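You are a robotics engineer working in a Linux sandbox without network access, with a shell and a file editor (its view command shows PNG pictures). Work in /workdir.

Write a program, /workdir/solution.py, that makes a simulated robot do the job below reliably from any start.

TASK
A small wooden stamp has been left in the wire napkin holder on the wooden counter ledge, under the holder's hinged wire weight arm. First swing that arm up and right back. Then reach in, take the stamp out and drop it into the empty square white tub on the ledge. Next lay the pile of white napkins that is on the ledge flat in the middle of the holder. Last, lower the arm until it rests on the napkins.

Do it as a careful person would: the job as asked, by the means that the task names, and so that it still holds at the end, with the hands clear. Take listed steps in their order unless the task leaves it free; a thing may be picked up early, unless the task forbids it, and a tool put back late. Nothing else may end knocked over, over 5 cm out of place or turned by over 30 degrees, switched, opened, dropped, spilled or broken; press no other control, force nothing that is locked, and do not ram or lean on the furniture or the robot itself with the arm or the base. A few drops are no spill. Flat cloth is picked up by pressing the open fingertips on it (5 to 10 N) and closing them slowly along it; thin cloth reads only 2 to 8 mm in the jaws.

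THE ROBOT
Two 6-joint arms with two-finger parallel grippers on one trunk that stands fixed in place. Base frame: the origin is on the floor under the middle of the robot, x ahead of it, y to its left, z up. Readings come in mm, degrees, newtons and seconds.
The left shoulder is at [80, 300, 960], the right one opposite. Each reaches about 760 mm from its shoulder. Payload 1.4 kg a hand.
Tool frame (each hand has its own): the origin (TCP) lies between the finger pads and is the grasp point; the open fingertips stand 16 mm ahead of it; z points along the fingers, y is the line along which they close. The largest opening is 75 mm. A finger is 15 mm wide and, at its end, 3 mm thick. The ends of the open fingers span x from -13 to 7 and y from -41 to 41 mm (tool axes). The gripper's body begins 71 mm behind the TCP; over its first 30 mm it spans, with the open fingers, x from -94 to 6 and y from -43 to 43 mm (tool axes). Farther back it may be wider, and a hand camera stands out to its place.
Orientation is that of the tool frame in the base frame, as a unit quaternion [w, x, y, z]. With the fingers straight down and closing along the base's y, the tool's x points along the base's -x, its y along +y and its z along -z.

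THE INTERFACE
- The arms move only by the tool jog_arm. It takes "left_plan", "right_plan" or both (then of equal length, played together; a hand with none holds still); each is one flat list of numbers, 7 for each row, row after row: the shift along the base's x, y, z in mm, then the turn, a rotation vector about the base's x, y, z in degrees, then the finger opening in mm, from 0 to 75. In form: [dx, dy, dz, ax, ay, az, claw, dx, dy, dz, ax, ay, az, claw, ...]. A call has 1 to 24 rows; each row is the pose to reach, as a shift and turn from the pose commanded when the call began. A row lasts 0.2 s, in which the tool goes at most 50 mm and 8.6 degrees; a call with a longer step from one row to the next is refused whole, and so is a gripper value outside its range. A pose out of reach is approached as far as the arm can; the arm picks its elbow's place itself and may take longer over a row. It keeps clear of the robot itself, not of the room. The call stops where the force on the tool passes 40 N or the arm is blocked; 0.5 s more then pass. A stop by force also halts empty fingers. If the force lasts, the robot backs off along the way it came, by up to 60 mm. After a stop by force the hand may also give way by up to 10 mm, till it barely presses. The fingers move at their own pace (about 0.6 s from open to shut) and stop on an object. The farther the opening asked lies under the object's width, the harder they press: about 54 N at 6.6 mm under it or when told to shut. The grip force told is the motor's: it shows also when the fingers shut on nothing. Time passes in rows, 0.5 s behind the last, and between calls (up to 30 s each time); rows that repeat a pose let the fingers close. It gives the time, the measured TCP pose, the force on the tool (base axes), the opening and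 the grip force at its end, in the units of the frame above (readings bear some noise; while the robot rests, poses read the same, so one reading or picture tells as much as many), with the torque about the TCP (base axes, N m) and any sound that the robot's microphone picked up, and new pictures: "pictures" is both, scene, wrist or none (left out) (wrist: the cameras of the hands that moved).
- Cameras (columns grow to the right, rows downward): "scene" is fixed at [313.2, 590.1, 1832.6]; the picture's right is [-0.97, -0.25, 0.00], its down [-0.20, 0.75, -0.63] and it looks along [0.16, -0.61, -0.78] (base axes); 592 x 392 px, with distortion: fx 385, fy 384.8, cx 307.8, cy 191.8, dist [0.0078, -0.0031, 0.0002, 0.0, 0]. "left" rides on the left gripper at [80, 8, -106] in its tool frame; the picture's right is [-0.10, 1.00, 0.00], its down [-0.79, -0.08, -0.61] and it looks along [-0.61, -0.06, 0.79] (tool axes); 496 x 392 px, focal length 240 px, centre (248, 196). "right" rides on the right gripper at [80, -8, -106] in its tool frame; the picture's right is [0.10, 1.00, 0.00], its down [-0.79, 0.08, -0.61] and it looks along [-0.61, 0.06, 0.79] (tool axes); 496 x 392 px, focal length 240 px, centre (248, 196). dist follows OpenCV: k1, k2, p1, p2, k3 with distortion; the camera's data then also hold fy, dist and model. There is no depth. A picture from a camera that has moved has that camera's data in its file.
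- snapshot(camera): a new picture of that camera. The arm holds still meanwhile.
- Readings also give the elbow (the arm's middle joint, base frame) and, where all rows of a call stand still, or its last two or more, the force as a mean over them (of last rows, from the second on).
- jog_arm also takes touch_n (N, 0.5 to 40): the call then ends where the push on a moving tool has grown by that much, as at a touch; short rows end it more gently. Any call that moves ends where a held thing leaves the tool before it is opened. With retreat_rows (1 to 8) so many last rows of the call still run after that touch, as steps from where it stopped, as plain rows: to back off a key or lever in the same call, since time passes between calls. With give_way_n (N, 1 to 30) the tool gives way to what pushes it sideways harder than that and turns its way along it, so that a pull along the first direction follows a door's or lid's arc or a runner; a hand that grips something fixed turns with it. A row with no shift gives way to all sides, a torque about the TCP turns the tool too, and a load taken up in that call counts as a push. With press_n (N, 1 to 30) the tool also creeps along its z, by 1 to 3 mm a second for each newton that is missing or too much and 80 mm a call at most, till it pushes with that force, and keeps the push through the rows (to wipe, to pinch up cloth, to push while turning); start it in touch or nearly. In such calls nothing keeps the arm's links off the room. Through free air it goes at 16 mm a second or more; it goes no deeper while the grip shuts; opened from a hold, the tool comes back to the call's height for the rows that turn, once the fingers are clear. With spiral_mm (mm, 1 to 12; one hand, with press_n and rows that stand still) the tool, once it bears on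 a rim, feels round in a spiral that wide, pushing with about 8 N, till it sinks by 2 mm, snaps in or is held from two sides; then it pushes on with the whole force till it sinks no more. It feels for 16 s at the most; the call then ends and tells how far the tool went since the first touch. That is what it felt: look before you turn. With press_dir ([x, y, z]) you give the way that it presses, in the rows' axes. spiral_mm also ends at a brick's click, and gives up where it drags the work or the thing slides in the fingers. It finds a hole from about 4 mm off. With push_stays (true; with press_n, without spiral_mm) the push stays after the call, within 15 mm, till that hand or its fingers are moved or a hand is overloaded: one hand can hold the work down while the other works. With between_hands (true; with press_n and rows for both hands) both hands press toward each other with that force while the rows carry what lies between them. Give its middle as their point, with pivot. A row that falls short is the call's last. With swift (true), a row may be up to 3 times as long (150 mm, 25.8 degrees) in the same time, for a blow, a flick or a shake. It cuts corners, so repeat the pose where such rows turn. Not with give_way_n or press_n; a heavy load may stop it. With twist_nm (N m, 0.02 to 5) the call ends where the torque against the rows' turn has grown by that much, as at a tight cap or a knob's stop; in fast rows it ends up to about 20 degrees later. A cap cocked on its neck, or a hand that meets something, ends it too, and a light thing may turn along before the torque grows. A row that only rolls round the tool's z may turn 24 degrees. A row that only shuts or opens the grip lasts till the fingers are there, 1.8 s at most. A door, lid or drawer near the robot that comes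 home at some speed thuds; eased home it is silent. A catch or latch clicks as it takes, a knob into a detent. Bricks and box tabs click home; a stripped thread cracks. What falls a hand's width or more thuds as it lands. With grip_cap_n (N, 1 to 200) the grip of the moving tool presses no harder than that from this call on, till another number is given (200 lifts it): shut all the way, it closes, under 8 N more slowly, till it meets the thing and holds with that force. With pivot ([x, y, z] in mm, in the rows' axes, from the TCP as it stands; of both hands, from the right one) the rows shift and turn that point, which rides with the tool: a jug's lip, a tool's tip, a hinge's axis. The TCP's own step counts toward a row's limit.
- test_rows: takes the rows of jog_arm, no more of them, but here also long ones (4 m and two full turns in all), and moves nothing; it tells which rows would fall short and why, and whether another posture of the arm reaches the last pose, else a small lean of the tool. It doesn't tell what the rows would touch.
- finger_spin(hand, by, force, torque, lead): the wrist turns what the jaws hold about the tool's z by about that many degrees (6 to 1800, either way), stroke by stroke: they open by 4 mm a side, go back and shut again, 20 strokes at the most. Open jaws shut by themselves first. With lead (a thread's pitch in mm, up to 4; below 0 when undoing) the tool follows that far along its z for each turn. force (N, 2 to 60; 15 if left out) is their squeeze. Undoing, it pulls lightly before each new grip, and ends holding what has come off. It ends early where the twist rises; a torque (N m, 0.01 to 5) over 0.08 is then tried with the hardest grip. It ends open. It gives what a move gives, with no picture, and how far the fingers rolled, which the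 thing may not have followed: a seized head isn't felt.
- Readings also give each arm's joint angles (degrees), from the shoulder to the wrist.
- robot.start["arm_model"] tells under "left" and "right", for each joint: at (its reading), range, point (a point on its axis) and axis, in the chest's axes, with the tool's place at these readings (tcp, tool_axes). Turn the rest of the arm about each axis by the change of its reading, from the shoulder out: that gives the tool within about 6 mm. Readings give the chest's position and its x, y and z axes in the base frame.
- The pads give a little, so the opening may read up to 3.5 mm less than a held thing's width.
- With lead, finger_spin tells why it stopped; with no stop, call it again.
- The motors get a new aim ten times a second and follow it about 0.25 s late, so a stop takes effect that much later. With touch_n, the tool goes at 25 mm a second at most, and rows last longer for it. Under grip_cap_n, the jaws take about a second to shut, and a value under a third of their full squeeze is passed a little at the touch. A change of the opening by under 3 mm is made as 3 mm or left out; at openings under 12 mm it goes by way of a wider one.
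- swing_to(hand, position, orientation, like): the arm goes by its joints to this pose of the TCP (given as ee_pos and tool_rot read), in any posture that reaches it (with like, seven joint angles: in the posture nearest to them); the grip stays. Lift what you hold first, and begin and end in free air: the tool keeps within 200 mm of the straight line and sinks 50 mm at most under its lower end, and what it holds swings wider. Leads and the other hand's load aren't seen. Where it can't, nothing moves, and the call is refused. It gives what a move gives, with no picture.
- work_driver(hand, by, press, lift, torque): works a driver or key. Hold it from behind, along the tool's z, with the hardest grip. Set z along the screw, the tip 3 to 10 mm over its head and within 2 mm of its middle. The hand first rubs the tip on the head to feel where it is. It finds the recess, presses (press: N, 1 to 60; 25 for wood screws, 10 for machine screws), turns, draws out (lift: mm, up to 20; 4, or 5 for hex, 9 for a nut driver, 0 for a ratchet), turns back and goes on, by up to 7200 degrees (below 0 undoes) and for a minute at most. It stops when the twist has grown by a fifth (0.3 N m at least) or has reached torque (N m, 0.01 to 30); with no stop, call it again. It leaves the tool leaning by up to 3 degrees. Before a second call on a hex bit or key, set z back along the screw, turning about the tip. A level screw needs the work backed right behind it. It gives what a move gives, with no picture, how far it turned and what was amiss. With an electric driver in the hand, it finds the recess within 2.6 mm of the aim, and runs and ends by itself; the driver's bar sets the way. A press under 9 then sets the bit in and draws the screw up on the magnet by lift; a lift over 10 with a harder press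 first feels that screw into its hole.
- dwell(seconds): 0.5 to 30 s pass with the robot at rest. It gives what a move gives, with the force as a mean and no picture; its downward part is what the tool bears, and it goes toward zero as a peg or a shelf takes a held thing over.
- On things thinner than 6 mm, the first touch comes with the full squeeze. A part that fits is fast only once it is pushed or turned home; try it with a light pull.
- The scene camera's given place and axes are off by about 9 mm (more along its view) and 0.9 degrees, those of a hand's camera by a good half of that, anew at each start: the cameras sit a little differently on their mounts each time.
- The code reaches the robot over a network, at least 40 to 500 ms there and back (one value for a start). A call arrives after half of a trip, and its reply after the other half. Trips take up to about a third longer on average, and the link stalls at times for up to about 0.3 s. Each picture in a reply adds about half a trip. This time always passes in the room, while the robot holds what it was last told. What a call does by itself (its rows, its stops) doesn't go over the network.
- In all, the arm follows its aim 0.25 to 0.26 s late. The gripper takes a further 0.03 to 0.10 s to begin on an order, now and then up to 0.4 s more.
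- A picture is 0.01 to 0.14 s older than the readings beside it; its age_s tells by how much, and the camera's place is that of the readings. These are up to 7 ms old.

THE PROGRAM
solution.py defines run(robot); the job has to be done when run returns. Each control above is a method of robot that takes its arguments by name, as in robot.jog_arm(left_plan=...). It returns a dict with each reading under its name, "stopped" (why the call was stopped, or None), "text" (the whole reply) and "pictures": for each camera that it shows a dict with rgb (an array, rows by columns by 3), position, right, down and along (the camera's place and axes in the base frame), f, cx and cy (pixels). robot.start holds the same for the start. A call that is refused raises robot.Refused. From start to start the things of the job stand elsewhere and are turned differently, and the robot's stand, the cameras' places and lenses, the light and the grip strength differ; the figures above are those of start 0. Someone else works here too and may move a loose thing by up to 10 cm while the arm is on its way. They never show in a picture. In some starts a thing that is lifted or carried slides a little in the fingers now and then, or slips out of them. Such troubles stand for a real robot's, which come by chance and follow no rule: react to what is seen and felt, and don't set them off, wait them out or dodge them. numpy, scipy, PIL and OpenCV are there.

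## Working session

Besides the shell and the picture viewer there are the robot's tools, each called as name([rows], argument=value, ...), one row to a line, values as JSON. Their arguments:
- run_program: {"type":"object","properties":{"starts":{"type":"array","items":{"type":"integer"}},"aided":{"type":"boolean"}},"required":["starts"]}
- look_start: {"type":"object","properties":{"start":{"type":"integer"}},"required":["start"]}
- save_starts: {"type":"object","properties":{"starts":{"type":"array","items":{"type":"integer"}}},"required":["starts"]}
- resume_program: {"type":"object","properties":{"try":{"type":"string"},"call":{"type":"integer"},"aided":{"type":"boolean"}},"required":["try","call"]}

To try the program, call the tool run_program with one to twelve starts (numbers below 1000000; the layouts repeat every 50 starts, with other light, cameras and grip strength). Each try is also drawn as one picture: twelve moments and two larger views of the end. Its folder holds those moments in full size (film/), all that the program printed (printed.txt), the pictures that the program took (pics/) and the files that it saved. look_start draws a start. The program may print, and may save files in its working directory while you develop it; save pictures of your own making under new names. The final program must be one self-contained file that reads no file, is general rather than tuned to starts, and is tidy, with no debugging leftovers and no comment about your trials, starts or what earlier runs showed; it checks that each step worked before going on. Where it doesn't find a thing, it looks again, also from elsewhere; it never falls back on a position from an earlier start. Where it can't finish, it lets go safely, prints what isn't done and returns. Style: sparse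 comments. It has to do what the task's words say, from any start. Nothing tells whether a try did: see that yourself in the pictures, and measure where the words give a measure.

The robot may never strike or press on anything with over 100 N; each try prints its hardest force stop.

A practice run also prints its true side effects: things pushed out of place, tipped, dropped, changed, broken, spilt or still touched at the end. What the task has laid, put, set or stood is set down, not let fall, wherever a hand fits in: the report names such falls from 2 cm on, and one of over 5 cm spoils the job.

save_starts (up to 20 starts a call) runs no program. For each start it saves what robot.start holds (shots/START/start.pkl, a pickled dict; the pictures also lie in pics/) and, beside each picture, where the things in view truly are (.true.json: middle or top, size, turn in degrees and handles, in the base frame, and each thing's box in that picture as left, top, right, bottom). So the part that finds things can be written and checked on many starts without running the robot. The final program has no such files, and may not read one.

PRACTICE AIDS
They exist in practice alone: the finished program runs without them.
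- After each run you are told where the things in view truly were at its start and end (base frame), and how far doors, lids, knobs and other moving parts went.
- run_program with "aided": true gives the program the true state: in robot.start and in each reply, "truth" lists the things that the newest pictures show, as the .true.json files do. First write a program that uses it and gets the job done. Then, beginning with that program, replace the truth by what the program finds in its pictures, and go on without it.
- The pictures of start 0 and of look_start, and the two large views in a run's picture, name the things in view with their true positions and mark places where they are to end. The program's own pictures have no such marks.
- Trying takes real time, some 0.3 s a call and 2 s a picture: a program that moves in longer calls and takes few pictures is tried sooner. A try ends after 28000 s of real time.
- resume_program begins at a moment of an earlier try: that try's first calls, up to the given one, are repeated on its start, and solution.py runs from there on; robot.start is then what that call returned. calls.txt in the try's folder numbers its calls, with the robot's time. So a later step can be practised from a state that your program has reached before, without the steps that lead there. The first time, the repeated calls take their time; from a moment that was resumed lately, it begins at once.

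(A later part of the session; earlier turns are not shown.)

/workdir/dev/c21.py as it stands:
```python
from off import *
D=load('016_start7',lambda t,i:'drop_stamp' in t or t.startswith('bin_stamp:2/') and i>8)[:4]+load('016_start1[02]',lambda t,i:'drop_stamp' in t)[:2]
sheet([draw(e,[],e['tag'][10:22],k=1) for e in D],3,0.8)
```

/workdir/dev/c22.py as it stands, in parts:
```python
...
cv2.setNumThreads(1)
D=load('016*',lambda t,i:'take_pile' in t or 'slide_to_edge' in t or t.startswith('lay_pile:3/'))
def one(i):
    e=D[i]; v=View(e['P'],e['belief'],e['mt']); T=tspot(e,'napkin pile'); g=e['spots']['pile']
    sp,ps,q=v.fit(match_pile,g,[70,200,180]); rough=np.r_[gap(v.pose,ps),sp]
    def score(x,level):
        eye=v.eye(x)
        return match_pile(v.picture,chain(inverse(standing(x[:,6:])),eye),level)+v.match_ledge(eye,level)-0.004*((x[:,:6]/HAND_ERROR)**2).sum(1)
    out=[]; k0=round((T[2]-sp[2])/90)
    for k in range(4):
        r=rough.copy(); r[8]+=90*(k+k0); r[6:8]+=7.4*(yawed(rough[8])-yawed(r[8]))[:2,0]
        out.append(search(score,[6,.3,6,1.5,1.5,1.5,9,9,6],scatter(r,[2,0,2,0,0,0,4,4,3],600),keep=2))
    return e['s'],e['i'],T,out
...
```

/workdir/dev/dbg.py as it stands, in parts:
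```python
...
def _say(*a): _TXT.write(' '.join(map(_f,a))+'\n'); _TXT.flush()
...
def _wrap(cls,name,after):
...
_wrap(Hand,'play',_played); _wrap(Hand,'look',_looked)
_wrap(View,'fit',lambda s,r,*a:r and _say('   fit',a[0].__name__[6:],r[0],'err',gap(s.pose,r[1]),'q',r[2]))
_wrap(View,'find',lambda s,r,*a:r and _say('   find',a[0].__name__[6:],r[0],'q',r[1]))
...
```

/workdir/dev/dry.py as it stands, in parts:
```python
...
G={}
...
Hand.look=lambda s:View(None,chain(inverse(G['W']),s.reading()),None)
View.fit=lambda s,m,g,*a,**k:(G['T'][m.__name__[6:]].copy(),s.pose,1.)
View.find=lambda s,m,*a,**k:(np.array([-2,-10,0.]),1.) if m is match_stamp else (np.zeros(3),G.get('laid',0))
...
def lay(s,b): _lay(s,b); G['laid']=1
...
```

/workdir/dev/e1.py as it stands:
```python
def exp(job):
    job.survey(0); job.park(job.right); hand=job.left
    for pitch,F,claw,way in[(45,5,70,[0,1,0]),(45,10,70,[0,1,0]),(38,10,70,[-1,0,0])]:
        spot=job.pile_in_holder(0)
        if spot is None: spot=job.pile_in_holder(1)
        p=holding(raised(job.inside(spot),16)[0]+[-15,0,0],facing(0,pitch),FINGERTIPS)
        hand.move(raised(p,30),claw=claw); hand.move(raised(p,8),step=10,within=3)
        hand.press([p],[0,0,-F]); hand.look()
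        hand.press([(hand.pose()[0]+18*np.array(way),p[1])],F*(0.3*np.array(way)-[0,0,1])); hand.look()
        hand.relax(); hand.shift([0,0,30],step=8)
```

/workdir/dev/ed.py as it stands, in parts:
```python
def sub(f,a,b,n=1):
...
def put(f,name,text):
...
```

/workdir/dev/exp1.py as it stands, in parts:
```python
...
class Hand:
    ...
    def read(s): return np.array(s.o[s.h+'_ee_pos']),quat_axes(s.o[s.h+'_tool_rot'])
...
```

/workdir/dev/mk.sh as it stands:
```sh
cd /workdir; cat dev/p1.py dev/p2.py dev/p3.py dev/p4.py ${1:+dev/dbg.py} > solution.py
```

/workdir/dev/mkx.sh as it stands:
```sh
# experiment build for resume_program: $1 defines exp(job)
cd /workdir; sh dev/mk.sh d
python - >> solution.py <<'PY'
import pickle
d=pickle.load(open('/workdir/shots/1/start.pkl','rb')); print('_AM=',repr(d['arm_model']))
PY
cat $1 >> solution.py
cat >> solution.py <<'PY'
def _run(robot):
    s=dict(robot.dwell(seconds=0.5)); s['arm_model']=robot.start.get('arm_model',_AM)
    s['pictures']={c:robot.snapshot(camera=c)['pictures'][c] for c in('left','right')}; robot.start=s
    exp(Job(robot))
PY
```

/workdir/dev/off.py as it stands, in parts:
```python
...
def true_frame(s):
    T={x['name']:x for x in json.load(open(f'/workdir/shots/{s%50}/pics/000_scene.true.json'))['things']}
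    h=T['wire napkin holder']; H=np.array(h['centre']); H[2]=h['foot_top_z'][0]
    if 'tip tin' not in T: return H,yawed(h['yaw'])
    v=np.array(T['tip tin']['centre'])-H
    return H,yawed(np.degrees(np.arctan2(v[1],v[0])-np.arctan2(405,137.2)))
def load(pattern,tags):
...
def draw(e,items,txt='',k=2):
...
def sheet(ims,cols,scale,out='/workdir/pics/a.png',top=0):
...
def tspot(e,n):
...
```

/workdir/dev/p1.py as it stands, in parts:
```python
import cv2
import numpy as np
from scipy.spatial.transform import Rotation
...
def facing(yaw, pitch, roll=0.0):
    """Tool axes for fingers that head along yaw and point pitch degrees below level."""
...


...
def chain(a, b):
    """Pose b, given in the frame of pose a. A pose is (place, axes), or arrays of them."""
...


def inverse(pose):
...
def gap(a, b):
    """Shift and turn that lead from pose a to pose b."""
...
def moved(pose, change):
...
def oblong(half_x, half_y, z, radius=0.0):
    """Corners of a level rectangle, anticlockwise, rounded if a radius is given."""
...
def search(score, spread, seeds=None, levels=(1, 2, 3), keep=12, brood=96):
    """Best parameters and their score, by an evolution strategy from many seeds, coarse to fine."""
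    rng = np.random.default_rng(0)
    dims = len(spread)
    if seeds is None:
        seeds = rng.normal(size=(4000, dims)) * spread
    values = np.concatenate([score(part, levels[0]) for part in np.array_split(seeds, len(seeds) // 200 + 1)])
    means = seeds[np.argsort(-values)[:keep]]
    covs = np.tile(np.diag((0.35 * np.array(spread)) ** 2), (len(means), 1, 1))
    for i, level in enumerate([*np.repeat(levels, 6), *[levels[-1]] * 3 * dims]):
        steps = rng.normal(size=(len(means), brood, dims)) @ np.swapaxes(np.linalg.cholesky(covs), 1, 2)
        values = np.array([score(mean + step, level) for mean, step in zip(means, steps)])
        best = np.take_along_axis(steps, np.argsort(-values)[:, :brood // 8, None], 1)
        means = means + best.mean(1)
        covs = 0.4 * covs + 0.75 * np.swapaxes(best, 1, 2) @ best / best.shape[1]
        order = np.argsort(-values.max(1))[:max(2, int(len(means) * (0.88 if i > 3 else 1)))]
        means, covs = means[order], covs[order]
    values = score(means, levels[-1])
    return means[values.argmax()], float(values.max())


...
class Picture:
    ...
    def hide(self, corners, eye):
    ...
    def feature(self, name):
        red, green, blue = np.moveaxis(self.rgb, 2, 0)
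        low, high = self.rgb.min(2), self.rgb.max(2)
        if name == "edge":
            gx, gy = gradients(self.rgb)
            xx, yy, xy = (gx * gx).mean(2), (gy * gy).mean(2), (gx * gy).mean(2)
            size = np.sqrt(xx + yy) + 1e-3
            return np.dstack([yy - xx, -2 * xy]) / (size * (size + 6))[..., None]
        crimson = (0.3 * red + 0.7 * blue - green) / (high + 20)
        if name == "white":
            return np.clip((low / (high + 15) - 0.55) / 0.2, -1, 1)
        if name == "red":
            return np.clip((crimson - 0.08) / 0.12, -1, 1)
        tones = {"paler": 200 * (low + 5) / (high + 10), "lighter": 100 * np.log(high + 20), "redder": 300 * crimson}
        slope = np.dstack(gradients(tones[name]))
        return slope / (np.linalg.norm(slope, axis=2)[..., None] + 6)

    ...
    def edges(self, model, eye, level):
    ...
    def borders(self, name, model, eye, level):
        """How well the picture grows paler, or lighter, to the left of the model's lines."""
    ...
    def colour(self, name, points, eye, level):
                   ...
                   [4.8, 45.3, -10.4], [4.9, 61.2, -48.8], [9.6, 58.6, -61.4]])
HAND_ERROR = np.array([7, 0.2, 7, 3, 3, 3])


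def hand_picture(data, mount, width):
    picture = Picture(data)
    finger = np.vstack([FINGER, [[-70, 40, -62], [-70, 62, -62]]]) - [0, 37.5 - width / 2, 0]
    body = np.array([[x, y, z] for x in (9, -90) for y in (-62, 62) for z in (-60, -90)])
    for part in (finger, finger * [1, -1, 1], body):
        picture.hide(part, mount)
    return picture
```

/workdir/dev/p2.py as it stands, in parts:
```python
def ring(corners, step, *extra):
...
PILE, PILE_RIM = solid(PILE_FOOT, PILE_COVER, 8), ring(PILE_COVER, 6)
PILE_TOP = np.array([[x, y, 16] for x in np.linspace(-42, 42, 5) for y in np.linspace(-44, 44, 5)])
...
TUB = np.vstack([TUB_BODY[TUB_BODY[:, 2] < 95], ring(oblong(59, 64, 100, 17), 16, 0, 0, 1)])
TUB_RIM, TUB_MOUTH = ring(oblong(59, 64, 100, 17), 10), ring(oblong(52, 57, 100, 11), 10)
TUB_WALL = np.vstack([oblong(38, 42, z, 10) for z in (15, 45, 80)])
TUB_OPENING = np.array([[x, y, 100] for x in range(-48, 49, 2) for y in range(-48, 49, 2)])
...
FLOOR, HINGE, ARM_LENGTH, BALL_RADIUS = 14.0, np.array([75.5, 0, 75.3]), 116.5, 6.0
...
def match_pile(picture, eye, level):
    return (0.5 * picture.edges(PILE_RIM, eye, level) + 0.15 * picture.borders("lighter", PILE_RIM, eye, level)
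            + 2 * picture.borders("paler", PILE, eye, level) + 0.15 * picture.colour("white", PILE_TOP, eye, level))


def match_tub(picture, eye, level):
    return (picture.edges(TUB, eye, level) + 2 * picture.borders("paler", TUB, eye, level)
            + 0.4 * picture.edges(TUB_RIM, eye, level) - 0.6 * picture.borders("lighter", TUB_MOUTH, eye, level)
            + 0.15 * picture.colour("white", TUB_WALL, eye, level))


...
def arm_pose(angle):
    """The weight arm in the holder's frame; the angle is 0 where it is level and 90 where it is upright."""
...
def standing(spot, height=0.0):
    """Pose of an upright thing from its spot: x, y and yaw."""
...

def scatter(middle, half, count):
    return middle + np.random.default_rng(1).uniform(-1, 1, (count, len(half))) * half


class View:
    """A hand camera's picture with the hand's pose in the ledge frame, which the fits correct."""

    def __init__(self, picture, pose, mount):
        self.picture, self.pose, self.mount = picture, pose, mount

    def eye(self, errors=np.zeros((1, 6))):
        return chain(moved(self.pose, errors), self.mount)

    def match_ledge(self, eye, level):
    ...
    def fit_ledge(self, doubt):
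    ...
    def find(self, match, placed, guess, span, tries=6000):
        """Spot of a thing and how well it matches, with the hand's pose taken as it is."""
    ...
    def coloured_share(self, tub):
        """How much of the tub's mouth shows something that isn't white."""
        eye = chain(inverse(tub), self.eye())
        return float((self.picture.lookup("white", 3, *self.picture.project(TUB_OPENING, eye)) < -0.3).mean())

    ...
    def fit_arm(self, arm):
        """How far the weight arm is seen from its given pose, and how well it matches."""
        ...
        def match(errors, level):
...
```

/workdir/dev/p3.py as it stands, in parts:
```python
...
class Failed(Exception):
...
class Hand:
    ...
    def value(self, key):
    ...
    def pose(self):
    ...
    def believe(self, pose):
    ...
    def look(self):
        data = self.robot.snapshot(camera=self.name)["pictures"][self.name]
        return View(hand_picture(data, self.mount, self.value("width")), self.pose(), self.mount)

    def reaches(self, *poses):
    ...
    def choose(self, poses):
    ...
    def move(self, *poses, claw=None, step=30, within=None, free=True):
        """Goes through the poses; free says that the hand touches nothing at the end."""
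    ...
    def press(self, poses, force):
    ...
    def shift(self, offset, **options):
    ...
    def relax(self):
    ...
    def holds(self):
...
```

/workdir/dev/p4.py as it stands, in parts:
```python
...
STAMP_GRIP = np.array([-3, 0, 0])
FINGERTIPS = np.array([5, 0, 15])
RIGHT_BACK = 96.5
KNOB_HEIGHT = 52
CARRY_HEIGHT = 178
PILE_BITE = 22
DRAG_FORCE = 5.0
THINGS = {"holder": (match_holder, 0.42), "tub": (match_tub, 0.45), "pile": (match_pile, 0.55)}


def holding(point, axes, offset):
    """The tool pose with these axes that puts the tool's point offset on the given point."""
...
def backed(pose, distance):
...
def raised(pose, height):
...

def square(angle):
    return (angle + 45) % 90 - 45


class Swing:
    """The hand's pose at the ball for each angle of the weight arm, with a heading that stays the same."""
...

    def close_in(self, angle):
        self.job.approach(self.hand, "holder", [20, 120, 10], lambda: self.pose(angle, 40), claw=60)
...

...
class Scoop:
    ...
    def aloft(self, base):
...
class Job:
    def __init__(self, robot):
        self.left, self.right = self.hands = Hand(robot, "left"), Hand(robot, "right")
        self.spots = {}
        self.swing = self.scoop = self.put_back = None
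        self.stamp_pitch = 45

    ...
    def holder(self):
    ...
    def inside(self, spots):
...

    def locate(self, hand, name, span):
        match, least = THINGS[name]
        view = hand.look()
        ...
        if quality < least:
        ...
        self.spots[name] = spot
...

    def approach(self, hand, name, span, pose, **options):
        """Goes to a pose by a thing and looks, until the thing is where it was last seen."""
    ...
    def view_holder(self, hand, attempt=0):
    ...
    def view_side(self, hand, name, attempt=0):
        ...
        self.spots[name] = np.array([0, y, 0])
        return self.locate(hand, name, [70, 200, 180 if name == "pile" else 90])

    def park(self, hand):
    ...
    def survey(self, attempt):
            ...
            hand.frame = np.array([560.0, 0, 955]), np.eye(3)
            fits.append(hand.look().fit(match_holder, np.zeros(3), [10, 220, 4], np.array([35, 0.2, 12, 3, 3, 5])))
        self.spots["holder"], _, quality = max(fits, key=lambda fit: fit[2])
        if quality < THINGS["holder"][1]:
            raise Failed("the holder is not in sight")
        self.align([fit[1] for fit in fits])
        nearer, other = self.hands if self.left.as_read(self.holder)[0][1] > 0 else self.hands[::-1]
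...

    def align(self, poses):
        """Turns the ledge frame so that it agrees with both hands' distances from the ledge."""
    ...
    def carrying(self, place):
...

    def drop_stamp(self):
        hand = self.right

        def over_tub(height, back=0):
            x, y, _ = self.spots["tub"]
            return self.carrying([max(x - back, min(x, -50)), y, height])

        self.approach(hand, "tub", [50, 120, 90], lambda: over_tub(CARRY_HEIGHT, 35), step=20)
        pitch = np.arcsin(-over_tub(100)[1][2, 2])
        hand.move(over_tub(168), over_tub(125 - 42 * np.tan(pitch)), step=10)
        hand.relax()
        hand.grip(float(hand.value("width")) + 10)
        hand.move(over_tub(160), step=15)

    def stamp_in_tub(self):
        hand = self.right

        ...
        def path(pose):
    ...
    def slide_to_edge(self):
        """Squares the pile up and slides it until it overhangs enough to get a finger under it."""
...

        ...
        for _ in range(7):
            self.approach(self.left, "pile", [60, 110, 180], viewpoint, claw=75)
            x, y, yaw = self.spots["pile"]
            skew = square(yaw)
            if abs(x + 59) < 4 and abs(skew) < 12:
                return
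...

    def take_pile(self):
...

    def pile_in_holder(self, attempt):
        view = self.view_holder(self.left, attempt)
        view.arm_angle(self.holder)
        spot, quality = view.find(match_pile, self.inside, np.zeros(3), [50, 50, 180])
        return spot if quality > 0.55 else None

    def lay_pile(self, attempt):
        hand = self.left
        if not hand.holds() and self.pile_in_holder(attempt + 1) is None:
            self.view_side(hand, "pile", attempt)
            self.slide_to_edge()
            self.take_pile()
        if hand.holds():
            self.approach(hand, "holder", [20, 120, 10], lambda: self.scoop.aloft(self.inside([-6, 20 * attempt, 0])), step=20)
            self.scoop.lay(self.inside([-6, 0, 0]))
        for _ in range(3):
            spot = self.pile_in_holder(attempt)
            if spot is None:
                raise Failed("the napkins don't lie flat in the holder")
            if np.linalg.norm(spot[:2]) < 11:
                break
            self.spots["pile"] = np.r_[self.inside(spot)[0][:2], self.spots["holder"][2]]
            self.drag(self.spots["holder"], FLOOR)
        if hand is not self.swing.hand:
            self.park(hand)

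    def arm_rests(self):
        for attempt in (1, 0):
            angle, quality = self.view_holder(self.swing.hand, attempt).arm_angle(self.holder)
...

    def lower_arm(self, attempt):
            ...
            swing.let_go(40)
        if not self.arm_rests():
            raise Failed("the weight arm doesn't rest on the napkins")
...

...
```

View /workdir/pics/a.png

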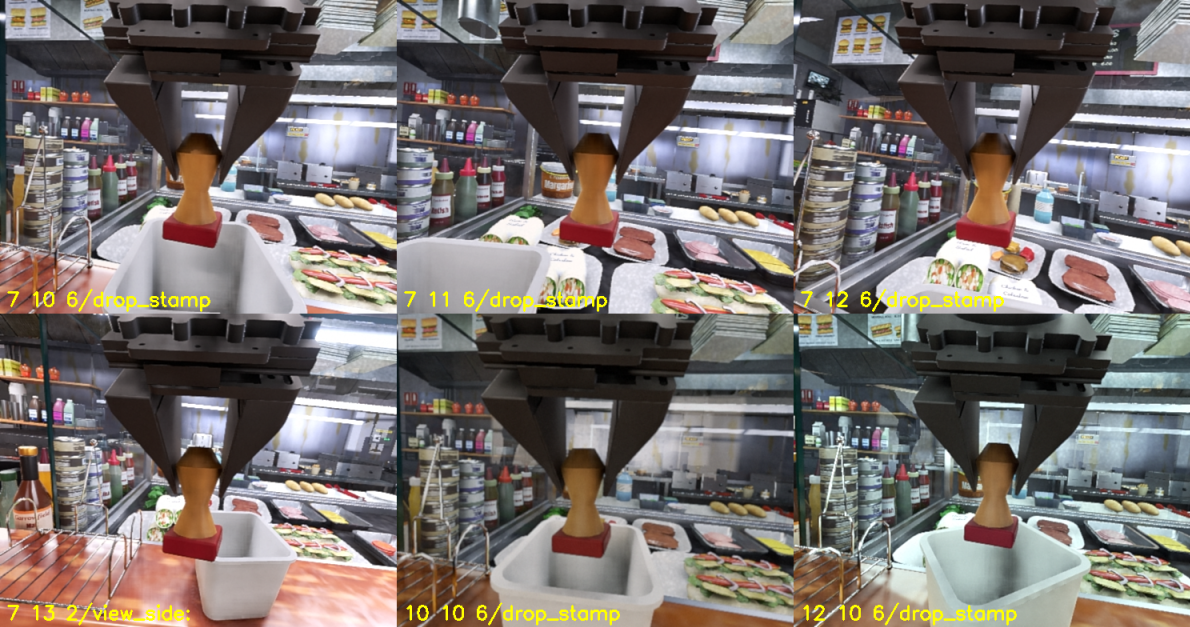

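```bash
cd /workdir && python - <<'EOF'
import sys; sys.path.insert(0,'dev')
from ed import *
sub('p1','import cv2\n','from collections import namedtuple\n\nimport cv2\n')
sub('p2','class View:','Fit = namedtuple("Fit", "spot pose quality score")\n\n\nclass View:')
put('p2','fit','''
    def fit(self, match, guess, span, turns=1, doubt=HAND_ERROR):
        """Fits of a thing on the ledge and of the hand's pose, one for each quarter turn from the guess."""
        def thing(x, eye, level):
            return match(self.picture, chain(inverse(standing(x[:, 6:])), eye), level)

        def score(x, level):
            eye = self.eye(x)
            off_ledge = np.abs(x[:, 6] - np.clip(x[:, 6], -78, 45))
            return thing(x, eye, level) + self.match_ledge(eye, level) - 0.004 * ((x[:, :6] / doubt) ** 2).sum(1) - 0.05 * off_ledge

        def staying(x, level):
            return score(x, level) + 0.05 * np.exp(-(((x[:, 6:] - guess) / [6, 14, 3]) ** 2).sum(1))

        wide = scatter(np.r_[self.fit_ledge(doubt)[0], guess], [2, 0, 2, 0, 0, 0, *span], 8000)
        near = scatter(np.r_[np.zeros(6), guess], [*HAND_ERROR, 3, 8, 3], 2000)
        spread = [6, 0.3, 6, 1.5, 1.5, 1.5, 9, 9, 6]
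        fits = [max(search(staying, spread, wide), search(staying, spread, near, keep=4), key=lambda fit: fit[1])]
        if turns > 1:
            rough = fits[0][0]
            seeds = scatter(np.r_[rough[:8], guess[2] + square(rough[8] - guess[2])], [2, 0, 2, 0, 0, 0, 14, 14, 3], 800)
            fits = [search(score, spread, seeds + 90 * quarter * np.eye(9)[8], keep=2) for quarter in range(turns)]
        return [Fit(x[6:], moved(self.pose, x), float(thing(x[None], self.eye(x[None]), 3)[0]), value) for x, value in fits]
''')
put('p4','square','')
sub('p2','def scatter(','def square(angle):\n    return (angle + 45) % 90 - 45\n\n\ndef scatter(')
sub('p2','< -0.3).mean())','< 0).mean())')
sub('p4','THINGS = {"holder": (match_holder, 0.42), "tub": (match_tub, 0.45), "pile": (match_pile, 0.55)}',
 'Thing = namedtuple("Thing", "match least turns")\nTHINGS = {"holder": Thing(match_holder, 0.42, 1), "tub": Thing(match_tub, 0.64, 2), "pile": Thing(match_pile, 0.6, 4)}')
put('p4','locate','''
    def locate(self, hand, name, span, least=None):
        """Notes where a thing is. Its quarter turns look much alike, so earlier looks have a say in those."""
        thing, view = THINGS[name], hand.look()
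        fits = view.fit(thing.match, self.spots[name], span, thing.turns)
        votes = np.array([fit.score for fit in fits])
        if np.linalg.norm((fits[0].spot - self.spots[name])[:2]) < 30:
            votes += 0.7 * self.votes.get(name, 0)
        spot, view.pose, quality, _ = fits[votes.argmax()]
        if quality < (least or thing.least):
            raise Failed(f"the {name} is not in sight")
        self.spots[name], self.votes[name] = spot, np.roll(votes, -votes.argmax())
        hand.believe(view.pose)
        return view
''')
sub('p4','        self.spots = {}\n','        self.spots, self.votes = {}, {}\n')
sub('p4','[70, 200, 180 if name == "pile" else 90]','[70, 200, 45]')
sub('p4','"pile", [60, 110, 180]','"pile", [60, 110, 45]')
sub('p4','''fits.append(hand.look().fit(match_holder, np.zeros(3), [10, 220, 4], np.array([35, 0.2, 12, 3, 3, 5])))
        self.spots["holder"], _, quality = max(fits, key=lambda fit: fit[2])
        if quality < THINGS["holder"][1]:
            raise Failed("the holder is not in sight")
        self.align([fit[1] for fit in fits])''','''fits += hand.look().fit(match_holder, np.zeros(3), [10, 220, 4], doubt=np.array([35, 0.2, 12, 3, 3, 5]))
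        best = max(fits, key=lambda fit: fit.quality)
        if best.quality < THINGS["holder"].least:
            raise Failed("the holder is not in sight")
        self.spots["holder"] = best.spot
        self.align([fit.pose for fit in fits])''')
sub('p4','''        def over_tub(height, back=0):
            x, y, _ = self.spots["tub"]
            return self.carrying([max(x - back, min(x, -50)), y, height])

        self.approach(hand, "tub", [50, 120, 90], lambda: over_tub(CARRY_HEIGHT, 35), step=20)
''','''        def over_tub(height, back=0, aside=0):
            x, y, _ = self.spots["tub"]
            return self.carrying([x - back, y + aside, height])

        self.approach(hand, "tub", [50, 120, 45], lambda: over_tub(CARRY_HEIGHT, 80, 70), step=20)
        hand.move(over_tub(168, 40), step=15)
        self.locate(hand, "tub", [8, 8, 4], least=0.4)
''')
sub('p4','> 0.02\n','> 0.012\n')
s=open('dev/dbg.py').read()
s=s.replace("_wrap(View,'fit',lambda s,r,*a:r and _say('   fit',a[0].__name__[6:],r[0],'err',gap(s.pose,r[1]),'q',r[2]))",
"""def _fitted(s,r,*a):
    if r: b=max(r,key=lambda f:f.score); _say('   fit',a[0].__name__[6:],b.spot,'err',gap(s.pose,b.pose)[[0,2,3,4,5]],'q',b.quality)
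_wrap(View,'fit',_fitted)
_wrap(Job,'locate',lambda s,r,*a:a[1]=='pile' and _say('   =>',s.spots['pile']))""")
open('dev/dbg.py','w').write(s)
s=open('dev/dry.py').read().replace("(G['T'][m.__name__[6:]].copy(),s.pose,1.)","[Fit(G['T'][m.__name__[6:]].copy(),s.pose,1.,1.)]"); open('dev/dry.py','w').write(s)
EOF
export OMP_NUM_THREADS=1; cat > dev/c23.py <<'EOF'
from off import *
from multiprocessing import Pool
cv2.setNumThreads(1)
D=load('016*',lambda t,i:t.startswith('bin_stamp:2/') or 'drop_stamp' in t or 'stamp_in_tub' in t)
def one(i):
    e=D[i]; v=View(e['P'],e['belief'],e['mt']); T=tspot(e,'plastic tub'); g=e['spots']['tub']
    side='view_side' in e['tag']; hover='drop' in e['tag']
    f=max(v.fit(match_tub,g,[70,200,45] if side else [8,8,4] if hover else [40,100,20],2),key=lambda f:f.score)
    d=f.spot-T; d[2]=square(d[2]); d[1]-=e['spots']['holder'][1]
    f2=max(v.fit(match_tub,g+[0,-70,0],[8,8,4],2),key=lambda f:f.score) if hover else f
    return 'side' if side else 'hover' if hover else 'top',e['s'],d.round(),f.quality,f2.quality,(f2.spot-f.spot)[1]
with Pool(2) as p: R=p.map(one,range(len(D)))
for k in('side','hover','top'): print(k,*['%d%s%.2f'%r[1:4]+('/%.2f@%.0f'%r[4:] if k=='hover' else '') for r in R if r[0]==k])
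EOF
cd dev; python c23.py | sed -E 's/\.([] ])/\1/g; s/ +/ /g'
```

```text
side 1[-1 -4 1]0.87 10[-3 -3 1]0.86 11[-2 2 -0]0.98 12[-1 2 0]0.95 13[-2 -5 -1]0.94 13[-2 -1 -0]1.02 14[-1 2 -1]0.95 15[-3 -2 0]0.97 7[-2 3 -1]0.89 7[ -2 -101 -12]0.61 8[-2 -5 -1]0.88 9[-1 -4 -1]0.89 9[-1 -1 0]0.95 9[-2 -3 1]0.81
hover 1[ 3 -3 2]0.69/0.35@-45 10[-1 -7 -0]0.58/0.36@-83 11[-2 -3 0]0.61/0.36@-81 12[ 2 0 -1]0.59/0.39@-74 14[-1 0 -0]0.51/0.41@-72 15[-2 -3 0]0.58/0.36@-84 7[-3 -1 -1]0.42/0.60@-73 7[ 50 -34 -26]0.23/0.42@-122 7[46 50 -5]0.35/0.23@-83 7[ -4 -117 -12]0.34/0.42@-58 7[-4 3 0]0.50/0.58@-79 8[-1 7 0]0.57/0.47@-73 9[-1 -4 -1]0.57/0.47@-66
top 1[-1 -2 -1]0.97 10[ 3 -3 -0]0.82 11[ 2 -1 0]0.77 12[0 3 0]0.94 13[-1 -5 -1]0.78 14[0 4 0]0.83 15[0 3 1]0.90 7[-2 3 -0]0.75 8[1 8 1]0.96 9[0 4 1]0.94 9[-2 2 -0]0.90 9[0 3 0]0.97
```

```bash
cd /workdir/dev && export OMP_NUM_THREADS=1; cat > c24.py <<'EOF'
from off import *
e=load('016_start7',lambda t,i:i==13)[0]; v=View(e['P'],e['belief'],e['mt'])
ims=[]
for g,sp in[(e['spots']['tub'],[70,200,45]),(np.array([-10,-266,-79.]),[5,5,4])]:
    f=max(v.fit(match_tub,g,sp,2),key=lambda f:f.score); eye=chain(inverse(standing(f.spot[None])),chain(f.pose,e['mt'])); P=e['P']
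    print(f.spot,f.quality,f.score,[[round(float(x[0]),2) for x in(P.edges(TUB,eye,l),2*P.borders('paler',TUB,eye,l),.4*P.edges(TUB_RIM,eye,l),-.6*P.borders('lighter',TUB_MOUTH,eye,l),.15*P.colour('white',TUB_WALL,eye,l))] for l in(1,3)])
    ims.append(draw(e,[(TUB,eye),(TUB_WALL,eye)]))
sheet(ims,2,0.6,top=300)
EOF
python c24.py
```

```text
[ -10.6 -368.5   -1.6] 0.6077287197113037 0.6931055972944324 [[-0.0, 0.03, 0.14, 0.2, 0.09], [-0.0, 0.07, 0.15, 0.3, 0.09]]
[ -11.8 -268.1  -78.9] 0.6942374110221863 0.7337358157575339 [[0.09, 0.13, 0.1, 0.05, 0.1], [0.12, 0.19, 0.13, 0.15, 0.1]]
```

View /workdir/pics/a.png

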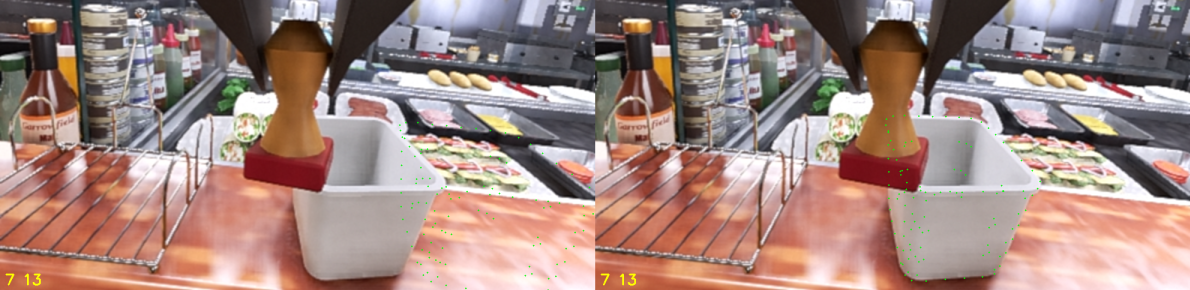

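```bash
cd /workdir && python - <<'EOF'
import sys; sys.path.insert(0,'dev')
from ed import *
sub('p1','''        crimson = (''','''        if name == "blank":
            busy = cv2.blur(np.linalg.norm(self.feature("edge"), axis=2), (5, 5))
            return np.clip(self.feature("white") - 3 * busy + 0.4, -1, 1)
        crimson = (''')
sub('p2','+ 0.15 * picture.colour("white", TUB_WALL, eye, level))','+ 0.5 * picture.colour("blank", TUB_WALL, eye, level))')
sub('p2','TUB_WALL = np.vstack([oblong(38, 42, z, 10) for z in (15, 45, 80)])','TUB_WALL = np.vstack([ring(oblong(half, half + 4, z, 10), 25)[:, :3] for half, z in [(36, 12), (40, 38), (43, 64), (46, 86), (36, 100)]])')
sub('p2','0.15 * picture.colour("white", PILE_TOP','0.3 * picture.colour("blank", PILE_TOP')
sub('p2','''    for part in (finger, finger * [1, -1, 1], body):
        picture.hide(part, mount)
''','''    for part in (finger, finger * [1, -1, 1], body, *loads):
        picture.hide(part, mount)
''')
sub('p2','def hand_picture(data, mount, width):','def hand_picture(data, mount, width, loads=()):')
sub('p2','HAND_ERROR =','HELD_STAMP = np.array([[x, y, z] for x, z in [(-15, -10), (45, 5), (25, 50)] for y in (-20, 20)])\nHAND_ERROR =')
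sub('p3','''        return View(hand_picture(data, self.mount, self.value("width")), self.pose(), self.mount)''',
'''        loads = [HELD_STAMP] if self.holds() and self.name == "right" else []
        return View(hand_picture(data, self.mount, self.value("width"), loads), self.pose(), self.mount)''')
s=open('dev/c23.py').read().replace("    f=max(v.fit","    if e['width']<40: v.picture.hide(HELD_STAMP,e['mt'])\n    f=max(v.fit",1).replace("if hover else f\n","if hover else max(v.fit(match_tub,f.spot+[0,-130,0],[50,40,45],2),key=lambda f:f.score)\n").replace("if k=='hover' else ''","if abs(r[5])>20 else ''")
open('dev/c23.py','w').write(s)
EOF
cd dev; export OMP_NUM_THREADS=1; python c23.py | sed -E 's/\.([] ])/\1/g; s/ +/ /g'
cat > c25.py <<'EOF'
from off import *
from multiprocessing import Pool
cv2.setNumThreads(1)
D=load('016*',lambda t,i:'pile_in_holder' in t or 'take_pile' in t or t.startswith('lay_pile:3/'))
def one(i):
    e=D[i]; v=View(e['P'],e['belief'],e['mt']); T=tspot(e,'napkin pile')
    if 'holder' in e['tag']:
        f=v.fit(match_holder,e['spots']['holder'],[20,120,10])[0]; v.pose=f.pose
        sp,q=v.find(match_pile,lambda s:chain(standing(f.spot),standing(s,FLOOR)),np.zeros(3),[40,60,180]); d=sp-T+tspot(e,'wire napkin holder')
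        return ('in' if abs(T[1])<100 else 'none'),np.r_[d[:2],(d[2]+180)%360-180],q,0
    f=max(v.fit(match_pile,e['spots']['pile'],[70,200,45],4),key=lambda f:f.score); d=f.spot-T; d[1]-=e['spots']['holder'][1]
    f2=max(v.fit(match_pile,f.spot+[0,160,0],[50,60,45],4),key=lambda f:f.score)
    return 'side' if 'side' in e['tag'] else 'take',np.r_[d[:2],(d[2]+180)%360-180],f.quality,f2.quality
with Pool(2) as p: R=p.map(one,range(len(D)))
for k in('none','in','side','take'): print(k,*['%s%.2f'%(r[1].round() if k!='none' else '',r[2])+('/%.2f'%r[3] if r[3] else '') for r in R if r[0]==k])
EOF
python c25.py | sed -E 's/\.([] ])/\1/g; s/ +/ /g'
```

```text
side 1[-1 -4 1]1.02 10[-3 -3 1]1.04 11[-2 2 -0]1.12 12[-1 2 0]1.12 13[-2 -5 -1]1.09 13[-3 -1 0]1.21 14[-1 2 -1]1.06 15[-3 -2 -0]1.05 7[-2 3 -1]1.02 7[-2 1 0]0.72 8[-2 -5 -0]1.05 9[-1 -5 -1]1.07 9[-1 -1 0]1.13 9[-1 -3 1]1.00
hover 1[ 3 -3 2]0.78/0.38@-59 10[-1 -7 -0]0.66/0.34@-90 11[-3 -3 0]0.66/0.23@-50 12[ 2 0 -1]0.70/0.31@-65 14[-1 0 -0]0.57/0.34@-80 15[-2 -3 0]0.64/0.25@-77 7[-3 -0 -0]0.44/0.25@-73 7[ 44 -59 -22]0.27/0.23@-95 7[53 48 -3]0.36/0.24@-81 7[-2 0 -0]0.79/0.29@-178 7[-5 2 0]0.53/0.30@-69 8[-2 8 0]0.66/0.41@-68 9[-0 -4 -1]0.69/0.40@-57
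top 1[-1 -2 -1]1.02 10[ 4 -3 -0]0.90 11[ 5 -1 0]0.72 12[0 3 0]0.90 13[ 1 -5 -0]0.90 14[ 5 1 -0]0.82 15[2 2 1]0.93 7[-2 3 -0]0.82 8[0 8 1]0.91 9[0 5 0]0.98 9[-2 2 -0]0.90 9[0 3 0]0.97
none 0.19 0.11 0.08 0.27 0.24 0.09 0.12 0.27 0.11 0.15 0.18 0.16
in [ 0 -1 1]0.85 [ 0 -1 0]0.88 [-0 1 0]0.92 [-3 0 0]0.89 [-0 0 -0]0.92 [-0 0 1]0.89 [-1 -1 1]0.81 [-2 1 1]0.91 [-3 1 0]0.92 [-0 2 -0]0.93 [-3 1 -1]0.95
side [ 28 -1 -76]0.57/0.09 [-0 8 91]1.00/0.09 [-2 4 1]1.06/0.36 [-2 4 1]0.96/0.08 [-2 -6 -0]1.07/0.03 [ 4 -13 -90]0.96/0.05 [-6 9 2]0.96/0.45 [-4 -0 -2]0.83/0.05
take [ 0 -4 0]1.11/0.18 [-3 9 -0]1.12/0.11 [0 0 1]1.13/0.10 [ 0 2 -0]1.16 [-1 -5 0]1.08/0.13 [-2 -6 -1]1.08/0.13 [-2 0 -1]1.11/0.12 [-1 4 0]1.06/0.09Traceback (most recent call last):
  File "<stdin>", line 10, in <module>
  File "/workdir/dev/ed.py", line 2, in sub
    f='/workdir/dev/'+f+'.py'; s=open(f).read(); assert a in s,(f,a); open(f,'w').write(s.replace(a,b) if n==0 else s.replace(a,b,n))
                                                        ^^^^^^
AssertionError: ('/workdir/dev/p2.py', '    for part in (finger, finger * [1, -1, 1], body):\n        picture.hide(part, mount)\n')
```

```bash
cd /workdir && python - <<'EOF'
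import sys; sys.path.insert(0,'dev')
from ed import *
sub('p1','finger * [1, -1, 1], body):','finger * [1, -1, 1], body, *loads):')
sub('p1','def hand_picture(data, mount, width):','def hand_picture(data, mount, width, loads=()):')
sub('p1','HAND_ERROR =','HELD_STAMP = np.array([[x, y, z] for x, z in [(-15, -10), (45, 5), (25, 50)] for y in (-20, 20)])\nHAND_ERROR =')
sub('p3','''        return View(hand_picture(data, self.mount, self.value("width")), self.pose(), self.mount)''',
'''        loads = [HELD_STAMP] if self.holds() and self.name == "right" else []
        return View(hand_picture(data, self.mount, self.value("width"), loads), self.pose(), self.mount)''')
EOF
cd dev; export OMP_NUM_THREADS=1; cat > c24.py <<'EOF'
from off import *
e=load('016_start1',lambda t,i:t.startswith('lay_pile:3/'))[0]; v=View(e['P'],e['belief'],e['mt'])
ims=[]
for g,sp in[(e['spots']['pile'],[70,200,45]),(np.array([-38,375,78.]),[5,5,4])]:
    f=max(v.fit(match_pile,g,sp,4),key=lambda f:f.score); eye=chain(inverse(standing(f.spot[None])),chain(f.pose,e['mt'])); P=e['P']
    print(f.spot,f.quality,f.score,gap(v.pose,f.pose))
    ims.append(draw(e,[(PILE,eye)]))
print(v.fit_ledge(HAND_ERROR))
sheet(ims,2,0.6,top=300)
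EOF
python c24.py
```

```text
[-10.9 379.    2.2] 0.5727587938308716 0.8369455984982552 [ 1.6  0.   1.3 -0.9  1.8 -0.9]
[-38.2 378.9  78.3] 0.7870465517044067 1.0545389497773294 [-1.1 -0.  -1.1  0.7  0.5 -0. ]
(array([ 3.1,  0. , -4.1, -0.7,  1.1, -0.8]), 0.271409193199531)
```

View /workdir/pics/a.png

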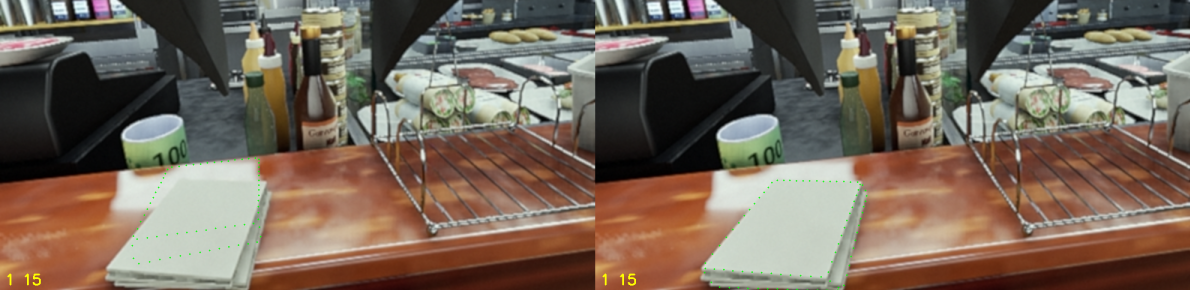

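```bash
cd /workdir && python - <<'EOF'
import sys; sys.path.insert(0,'dev')
from ed import *
sub('p1','''    means = seeds[np.argsort(-values)[:keep]]
''','''    means = np.zeros((keep, dims))
    for mean in means:
        mean[:] = seeds[values.argmax()]
        values[np.abs((seeds - mean) / spread).max(1) < 1.2] -= 0.1
''')
s=open('dev/c23.py').read().replace("    f=max(v.fit","    if e['width']<40: v.picture.hide(HELD_STAMP,e['mt'])\n    f=max(v.fit",1).replace("if hover else f\n","if hover else max(v.fit(match_tub,f.spot+[0,-130,0],[50,40,45],2),key=lambda f:f.score)\n").replace("if k=='hover' else ''","if abs(r[5])>20 else ''")
open('dev/c23.py','w').write(s)
EOF
cd dev; export OMP_NUM_THREADS=1; (python c23.py; python c25.py) | sed -E 's/\.([] ])/\1/g; s/ +/ /g'
```

```text
side 1[-1 -4 1]1.02/0.15@-142 10[-3 -3 1]1.04/0.20@-78 11[-2 2 -0]1.12/0.21@-59 12[-1 2 0]1.12 13[-2 -5 -1]1.09/0.54@-23 13[-2 -1 0]1.21/0.20@-86 14[-1 2 -1]1.06 15[-3 -2 -0]1.05/0.30@-30 7[-2 3 -1]1.02 7[-7 5 3]0.82/0.41@-64 8[-2 -5 -0]1.05 9[-1 -4 -1]1.07 9[-1 -1 0]1.13 9[-1 -3 1]1.00/0.28@-81
hover 1[ 4 -3 2]0.75/0.36@-55 10[-1 -7 -0]0.62/0.28@-70 11[-4 -3 0]0.65/0.21@-53 12[ 2 0 -1]0.71 14[-3 1 0]0.58/0.35@-38 15[-2 -3 0]0.68 7[51 20 -9]0.51/0.27@-94 7[ 48 -39 -8]0.30/0.22@-107 7[52 53 -1]0.39/0.24@-86 7[-2 0 -0]0.77/0.25@-165 7[-3 2 0]0.52/0.30@-56 8[-2 7 0]0.61/0.51@-77 9[ 0 -4 -1]0.69/0.43@-76
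top 1[-1 -2 -1]1.02/0.18@-106 10[ 4 -3 -0]0.90/0.14@-86 11[ 5 -1 0]0.72/0.20@-88 12[0 3 0]0.90/0.13@-117 13[ 0 -5 -0]0.90/0.20@-70 14[ 5 1 -0]0.83/0.13@-89 15[6 3 3]0.93/0.19@-76 7[-2 3 -0]0.82/0.19@-63 8[0 8 1]0.91/0.34@-36 9[0 5 0]0.98/0.24@-72 9[-2 2 -0]0.90/0.25@-67 9[0 3 0]0.96/0.27@-114
none 0.19 0.23 0.08 0.27 0.24 0.09 0.12 0.25 0.11 0.15 0.18 0.16
in [ 0 -1 1]0.85 [ 0 -1 0]0.88 [-0 1 0]0.92 [-3 0 1]0.89 [-0 0 -0]0.92 [-0 0 1]0.89 [-1 -1 1]0.81 [-2 1 1]0.91 [-3 1 0]0.92 [-0 2 -0]0.93 [-3 1 -1]0.95
side [ 0 -1 0]0.79/0.06 [-0 8 91]1.00/0.09 [-0 6 0]1.05/0.36 [-2 4 1]0.96/0.08 [-2 -6 -0]1.07/0.05 [-3 -5 91]0.95/0.05 [-3 9 -1]1.00/0.46 [-4 -0 -2]0.83/0.05
take [ 0 -4 0]1.11/0.18 [-3 9 -0]1.12/0.12 [0 0 1]1.13/0.10 [ 0 2 -0]1.16/1.16 [-1 -5 0]1.08/0.13 [-2 -6 -1]1.08/0.13 [-2 0 -1]1.11/0.12 [-2 4 0]1.06/0.09
```

```bash
cd /workdir && python - <<'EOF'
import sys; sys.path.insert(0,'dev')
from ed import *
sub('p4','Thing(match_tub, 0.64, 2)','Thing(match_tub, 0.55, 2)')
sub('p4','name, span, least=None):','name, span):')
sub('p4','(least or thing.least)','thing.least')
put('p4','carrying','''
    def carrying(self, place, steepest=None):
        pitches = range(steepest or self.stamp_pitch, 0, -3)
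        return self.right.choose(holding(place, facing(yaw, pitch), STAMP_GRIP) for pitch in pitches for yaw in (5, 15, -10, 30))
''')
put('p4','drop_stamp','''
    def drop_stamp(self):
        hand = self.right

        def over_tub(height):
            return self.carrying(standing(self.spots["tub"], height)[0])

        self.approach(hand, "tub", [50, 120, 45], lambda: self.carrying([-55, self.spots["tub"][1] + 25, CARRY_HEIGHT], 62), step=20)
        if not hand.holds():
            raise Failed("the stamp slipped out of the fingers")
        pitch = np.arcsin(-over_tub(100)[1][2, 2])
        hand.move(over_tub(168), over_tub(125 - 42 * np.tan(pitch)), step=10)
        hand.relax()
        hand.grip(float(hand.value("width")) + 10)
        hand.move(over_tub(160), step=15)
''')
put('p4','drag','''
    def drag(self, target):
        """Presses both fingertips on the pile and slides it over the ledge to the target spot."""
        hand, start = self.left, self.spots["pile"]

        def touch():
            point = standing(self.spots["pile"], PILE_HEIGHT)[0] + [ahead, 0, 0]
            return holding(point, facing((start[2] - target[2]) / 2, pitch), FINGERTIPS)

        def path(pose):
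            here = np.r_[self.spots["pile"][:2], start[2]]
            grip = chain(inverse(standing(here)), pose)
            return [chain(standing(spot), grip) for spot in np.linspace(here, target - [DRAG_SLACK, 0, 0], 5)]

        for ahead, pitch in [(a, p) for p in (60, 52, 45, 38) for a in (5, -15)]:
            if hand.reaches(raised(touch(), 30), raised(path(touch())[-1], 30)):
                break
        else:
            raise Failed("the napkins are out of reach")
        hand.move(raised(touch(), 30), claw=70)
        self.locate(hand, "pile", [60, 110, 45])
        change = self.spots["pile"] - start
        if np.linalg.norm([*change[:2], square(change[2])]) > 20:
            return
        hand.move(raised(touch(), 8), step=10, within=3)
        hand.press([touch()], [0, 0, -DRAG_FORCE])
        way = (target - self.spots["pile"]) * [1, 1, 0]
        hand.press(path((hand.pose()[0], touch()[1])), DRAG_FORCE * (0.55 * way / np.linalg.norm(way) - [0, 0, 1]))
        self.spots["pile"] = target + [0, 0, change[2]]
        hand.relax()
        hand.shift([0, 0, 30], step=8)
''')
sub('p4','DRAG_FORCE = 5.0\n','DRAG_FORCE = 5.0\nDRAG_SLACK = 5.0\n')
sub('p4','PILE_BITE = 22\n','PILE_HEIGHT = 16\nPILE_BITE = 22\n')
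sub('p4','if abs(x + 59) < 4 and','if -66 < x < -55 and')
put('p4','pile_in_holder','''
    def pile_in_holder(self, attempt):
        spot, quality = self.view_holder(self.left, attempt).find(match_pile, self.inside, np.zeros(3), [40, 60, 180])
        return spot if quality > 0.55 else None

    def nudge(self, spot):
        """Pushes the pile toward the holder's middle with the shut fingertips."""
        hand = self.left
        way = np.array([1, 0, 0] if -spot[0] > abs(spot[1]) else [0, -np.sign(spot[1]), 0])
        start = np.array([spot[0] - 12 * abs(way[1]), spot[1], FLOOR + 8]) - 68 * way
        pose = hand.choose(chain(self.holder, holding(start, facing(-20 * way[1], pitch), FINGERTIPS)) for pitch in range(45, 15, -5))
        end = pose[0] + self.holder[1] @ way * (16 - spot @ way), pose[1]
        hand.move(backed(pose, 90), claw=4, step=20)
        hand.move(backed(pose, 25), step=10, within=3)
        hand.move(pose, end, pose, step=5, free=False)
        hand.move(backed(pose, 90), step=12)
''')
put('p4','lay_pile','''
    def lay_pile(self, attempt):
        hand = self.left
        if not hand.holds() and (not attempt or self.pile_in_holder(attempt) is None):
            self.view_side(hand, "pile", attempt)
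            self.slide_to_edge()
            self.take_pile()
        if hand.holds():
            self.approach(hand, "holder", [20, 120, 10], lambda: self.scoop.aloft(self.inside([-8, 20 * attempt, 0])), step=20)
            self.scoop.lay(self.inside([-8, 0, 0]))
        for _ in range(4):
            spot = self.pile_in_holder(attempt)
            if spot is None:
                raise Failed("the napkins don't lie flat in the holder")
            if max(-spot[0], abs(spot[1])) < 11:
                break
            self.nudge(spot)
        else:
            raise Failed("the napkins aren't in the middle of the holder")
        if hand is not self.swing.hand:
            self.park(hand)
''')
put('p4','arm_rests','')
sub('p4','if not self.arm_rests():','if not swing.rests():')
sub('p4','''    def close_in(self, angle):''','''    def rests(self):
        for angle, back in [(RESTING, 40), (0, 30), (0, 60)]:
            self.hand.move(self.pose(angle, back), claw=60, step=15)
            self.job.locate(self.hand, "holder", [20, 120, 10]).fit_arm(chain(self.job.holder, arm_pose(RESTING)))
        return True

    def close_in(self, angle):''')
sub('p4','RIGHT_BACK = 96.5\n','RIGHT_BACK, RESTING = 96.5, -19.0\n')
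EOF
export OMP_NUM_THREADS=1; python dev/dry.py; sh dev/mk.sh d
```

```text
8 [588.  69. 956.] ('l', 0, 10, 35) (28, 0) 34 set() {'stamp_in_tub:6/approach:4': [21.0, 2.0]}
19 [602. -36. 960.] ('r', 5, 5, 35) (28, 0) 42 set() {'stamp_in_tub:6/approach:4': [9.0, 1.0]}
27 [574.  30. 953.] ('l', 0, 10, 35) (28, 0) 42 set() {'stamp_in_tub:6/approach:4': [12.0, 1.0]}
38 [593.  31. 962.] ('l', 5, 5, 35) (28, 0) 38 set() {'stamp_in_tub:6/approach:4': [15.0, 1.0]}
41 [580. -45. 955.] ('r', 0, 10, 35) (28, 0) 42 set() {'stamp_in_tub:6/approach:4': [18.0, 1.0]}
43 [586.   2. 959.] ('l', 10, 5, 35) (28, 0) 42 set() {'stamp_in_tub:6/approach:4': [12.0, 1.0]}
```

```bash
cd /workdir && cat > dev/e1.py <<'EOF'
def exp(job):
    job.survey(0); job.park(job.right); hand=job.left
    for extra in [(0,0),(0,18),(-8,0)]:
        spot=job.pile_in_holder(0)
        H=job.spots['holder'].copy()
        if any(extra):
            job.spots['holder']=H+np.r_[spot[:2]-extra,0]; spot=np.r_[extra,0]
        job.nudge(spot); job.spots['holder']=H
    job.pile_in_holder(0)
EOF
sh dev/mkx.sh dev/e1.py
```

```text
(no output)
```

resume_program(try="016_start1", call=135, aided=true)

```text
start 1: the program ran to its end; ended at 402 s after 35 calls; force stops 0; side effects: none; picture: runs/018_start1/film.png
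truly, at the start (base frame, mm): napkin weight arm middle [598.0, 106.0, 1030.0], turned to 32.1 degrees (shut 0.0, open 130.0); loyalty stamp middle [590.0, 95.0, 994.0], turned 6.0 degrees; plastic tub middle [619.0, -88.0, 996.0], turned -57.0 degrees; napkin pile middle [524.0, 392.0, 954.0], turned 84.0 degrees; wire napkin holder middle [592.0, 106.0, 991.0], turned 6.0 degrees; vinegar bottle middle [706.0, 285.0, 979.0], turned -49.0 degrees; oil bottle middle [732.0, 375.0, 943.0], turned 6.0 degrees; tip tin middle [687.0, 522.0, 913.0], turned -44.0 degrees
truly, at the end (base frame, mm): napkin weight arm middle [677.0, 114.0, 1091.0], turned to 118.5 degrees (shut 0.0, open 130.0); loyalty stamp middle [614.0, -89.0, 984.0], turned -12.0 degrees; plastic tub middle [614.0, -91.0, 996.0], turned -56.0 degrees; napkin pile middle [621.0, 88.0, 968.0], turned 94.0 degrees; wire napkin holder middle [598.0, 105.0, 991.0], turned 7.0 degrees; vinegar bottle middle [706.0, 285.0, 979.0], turned -49.0 degrees; salmon tin middle [789.0, 262.0, 1104.0], turned -1.0 degrees; salmon tin middle [790.0, 262.0, 1065.0], turned -84.0 degrees; salmon tin middle [789.0, 261.0, 1026.0], turned -51.0 degrees; salmon tin middle [789.0, 262.0, 987.0], turned -26.0 degrees; salmon tin middle [789.0, 261.0, 948.0], turned -16.0 degrees; salmon tin middle [789.0, 261.0, 909.0], turned -19.0 degrees; oil bottle middle [732.0, 375.0, 943.0], turned 6.0 degrees; tuna tin middle [873.0, 270.0, 1071.0], turned -14.0 degrees; tuna tin middle [872.0, 270.0, 1031.0], turned -98.0 degrees; tuna tin middle [873.0, 270.0, 991.0], turned -70.0 degrees
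truly, parts that move: napkin weight arm turns from 0 (shut) to 130 (open) degrees: 32.1 at the start, 32.1 to 121.2 on the way, 118.5 at the end
```

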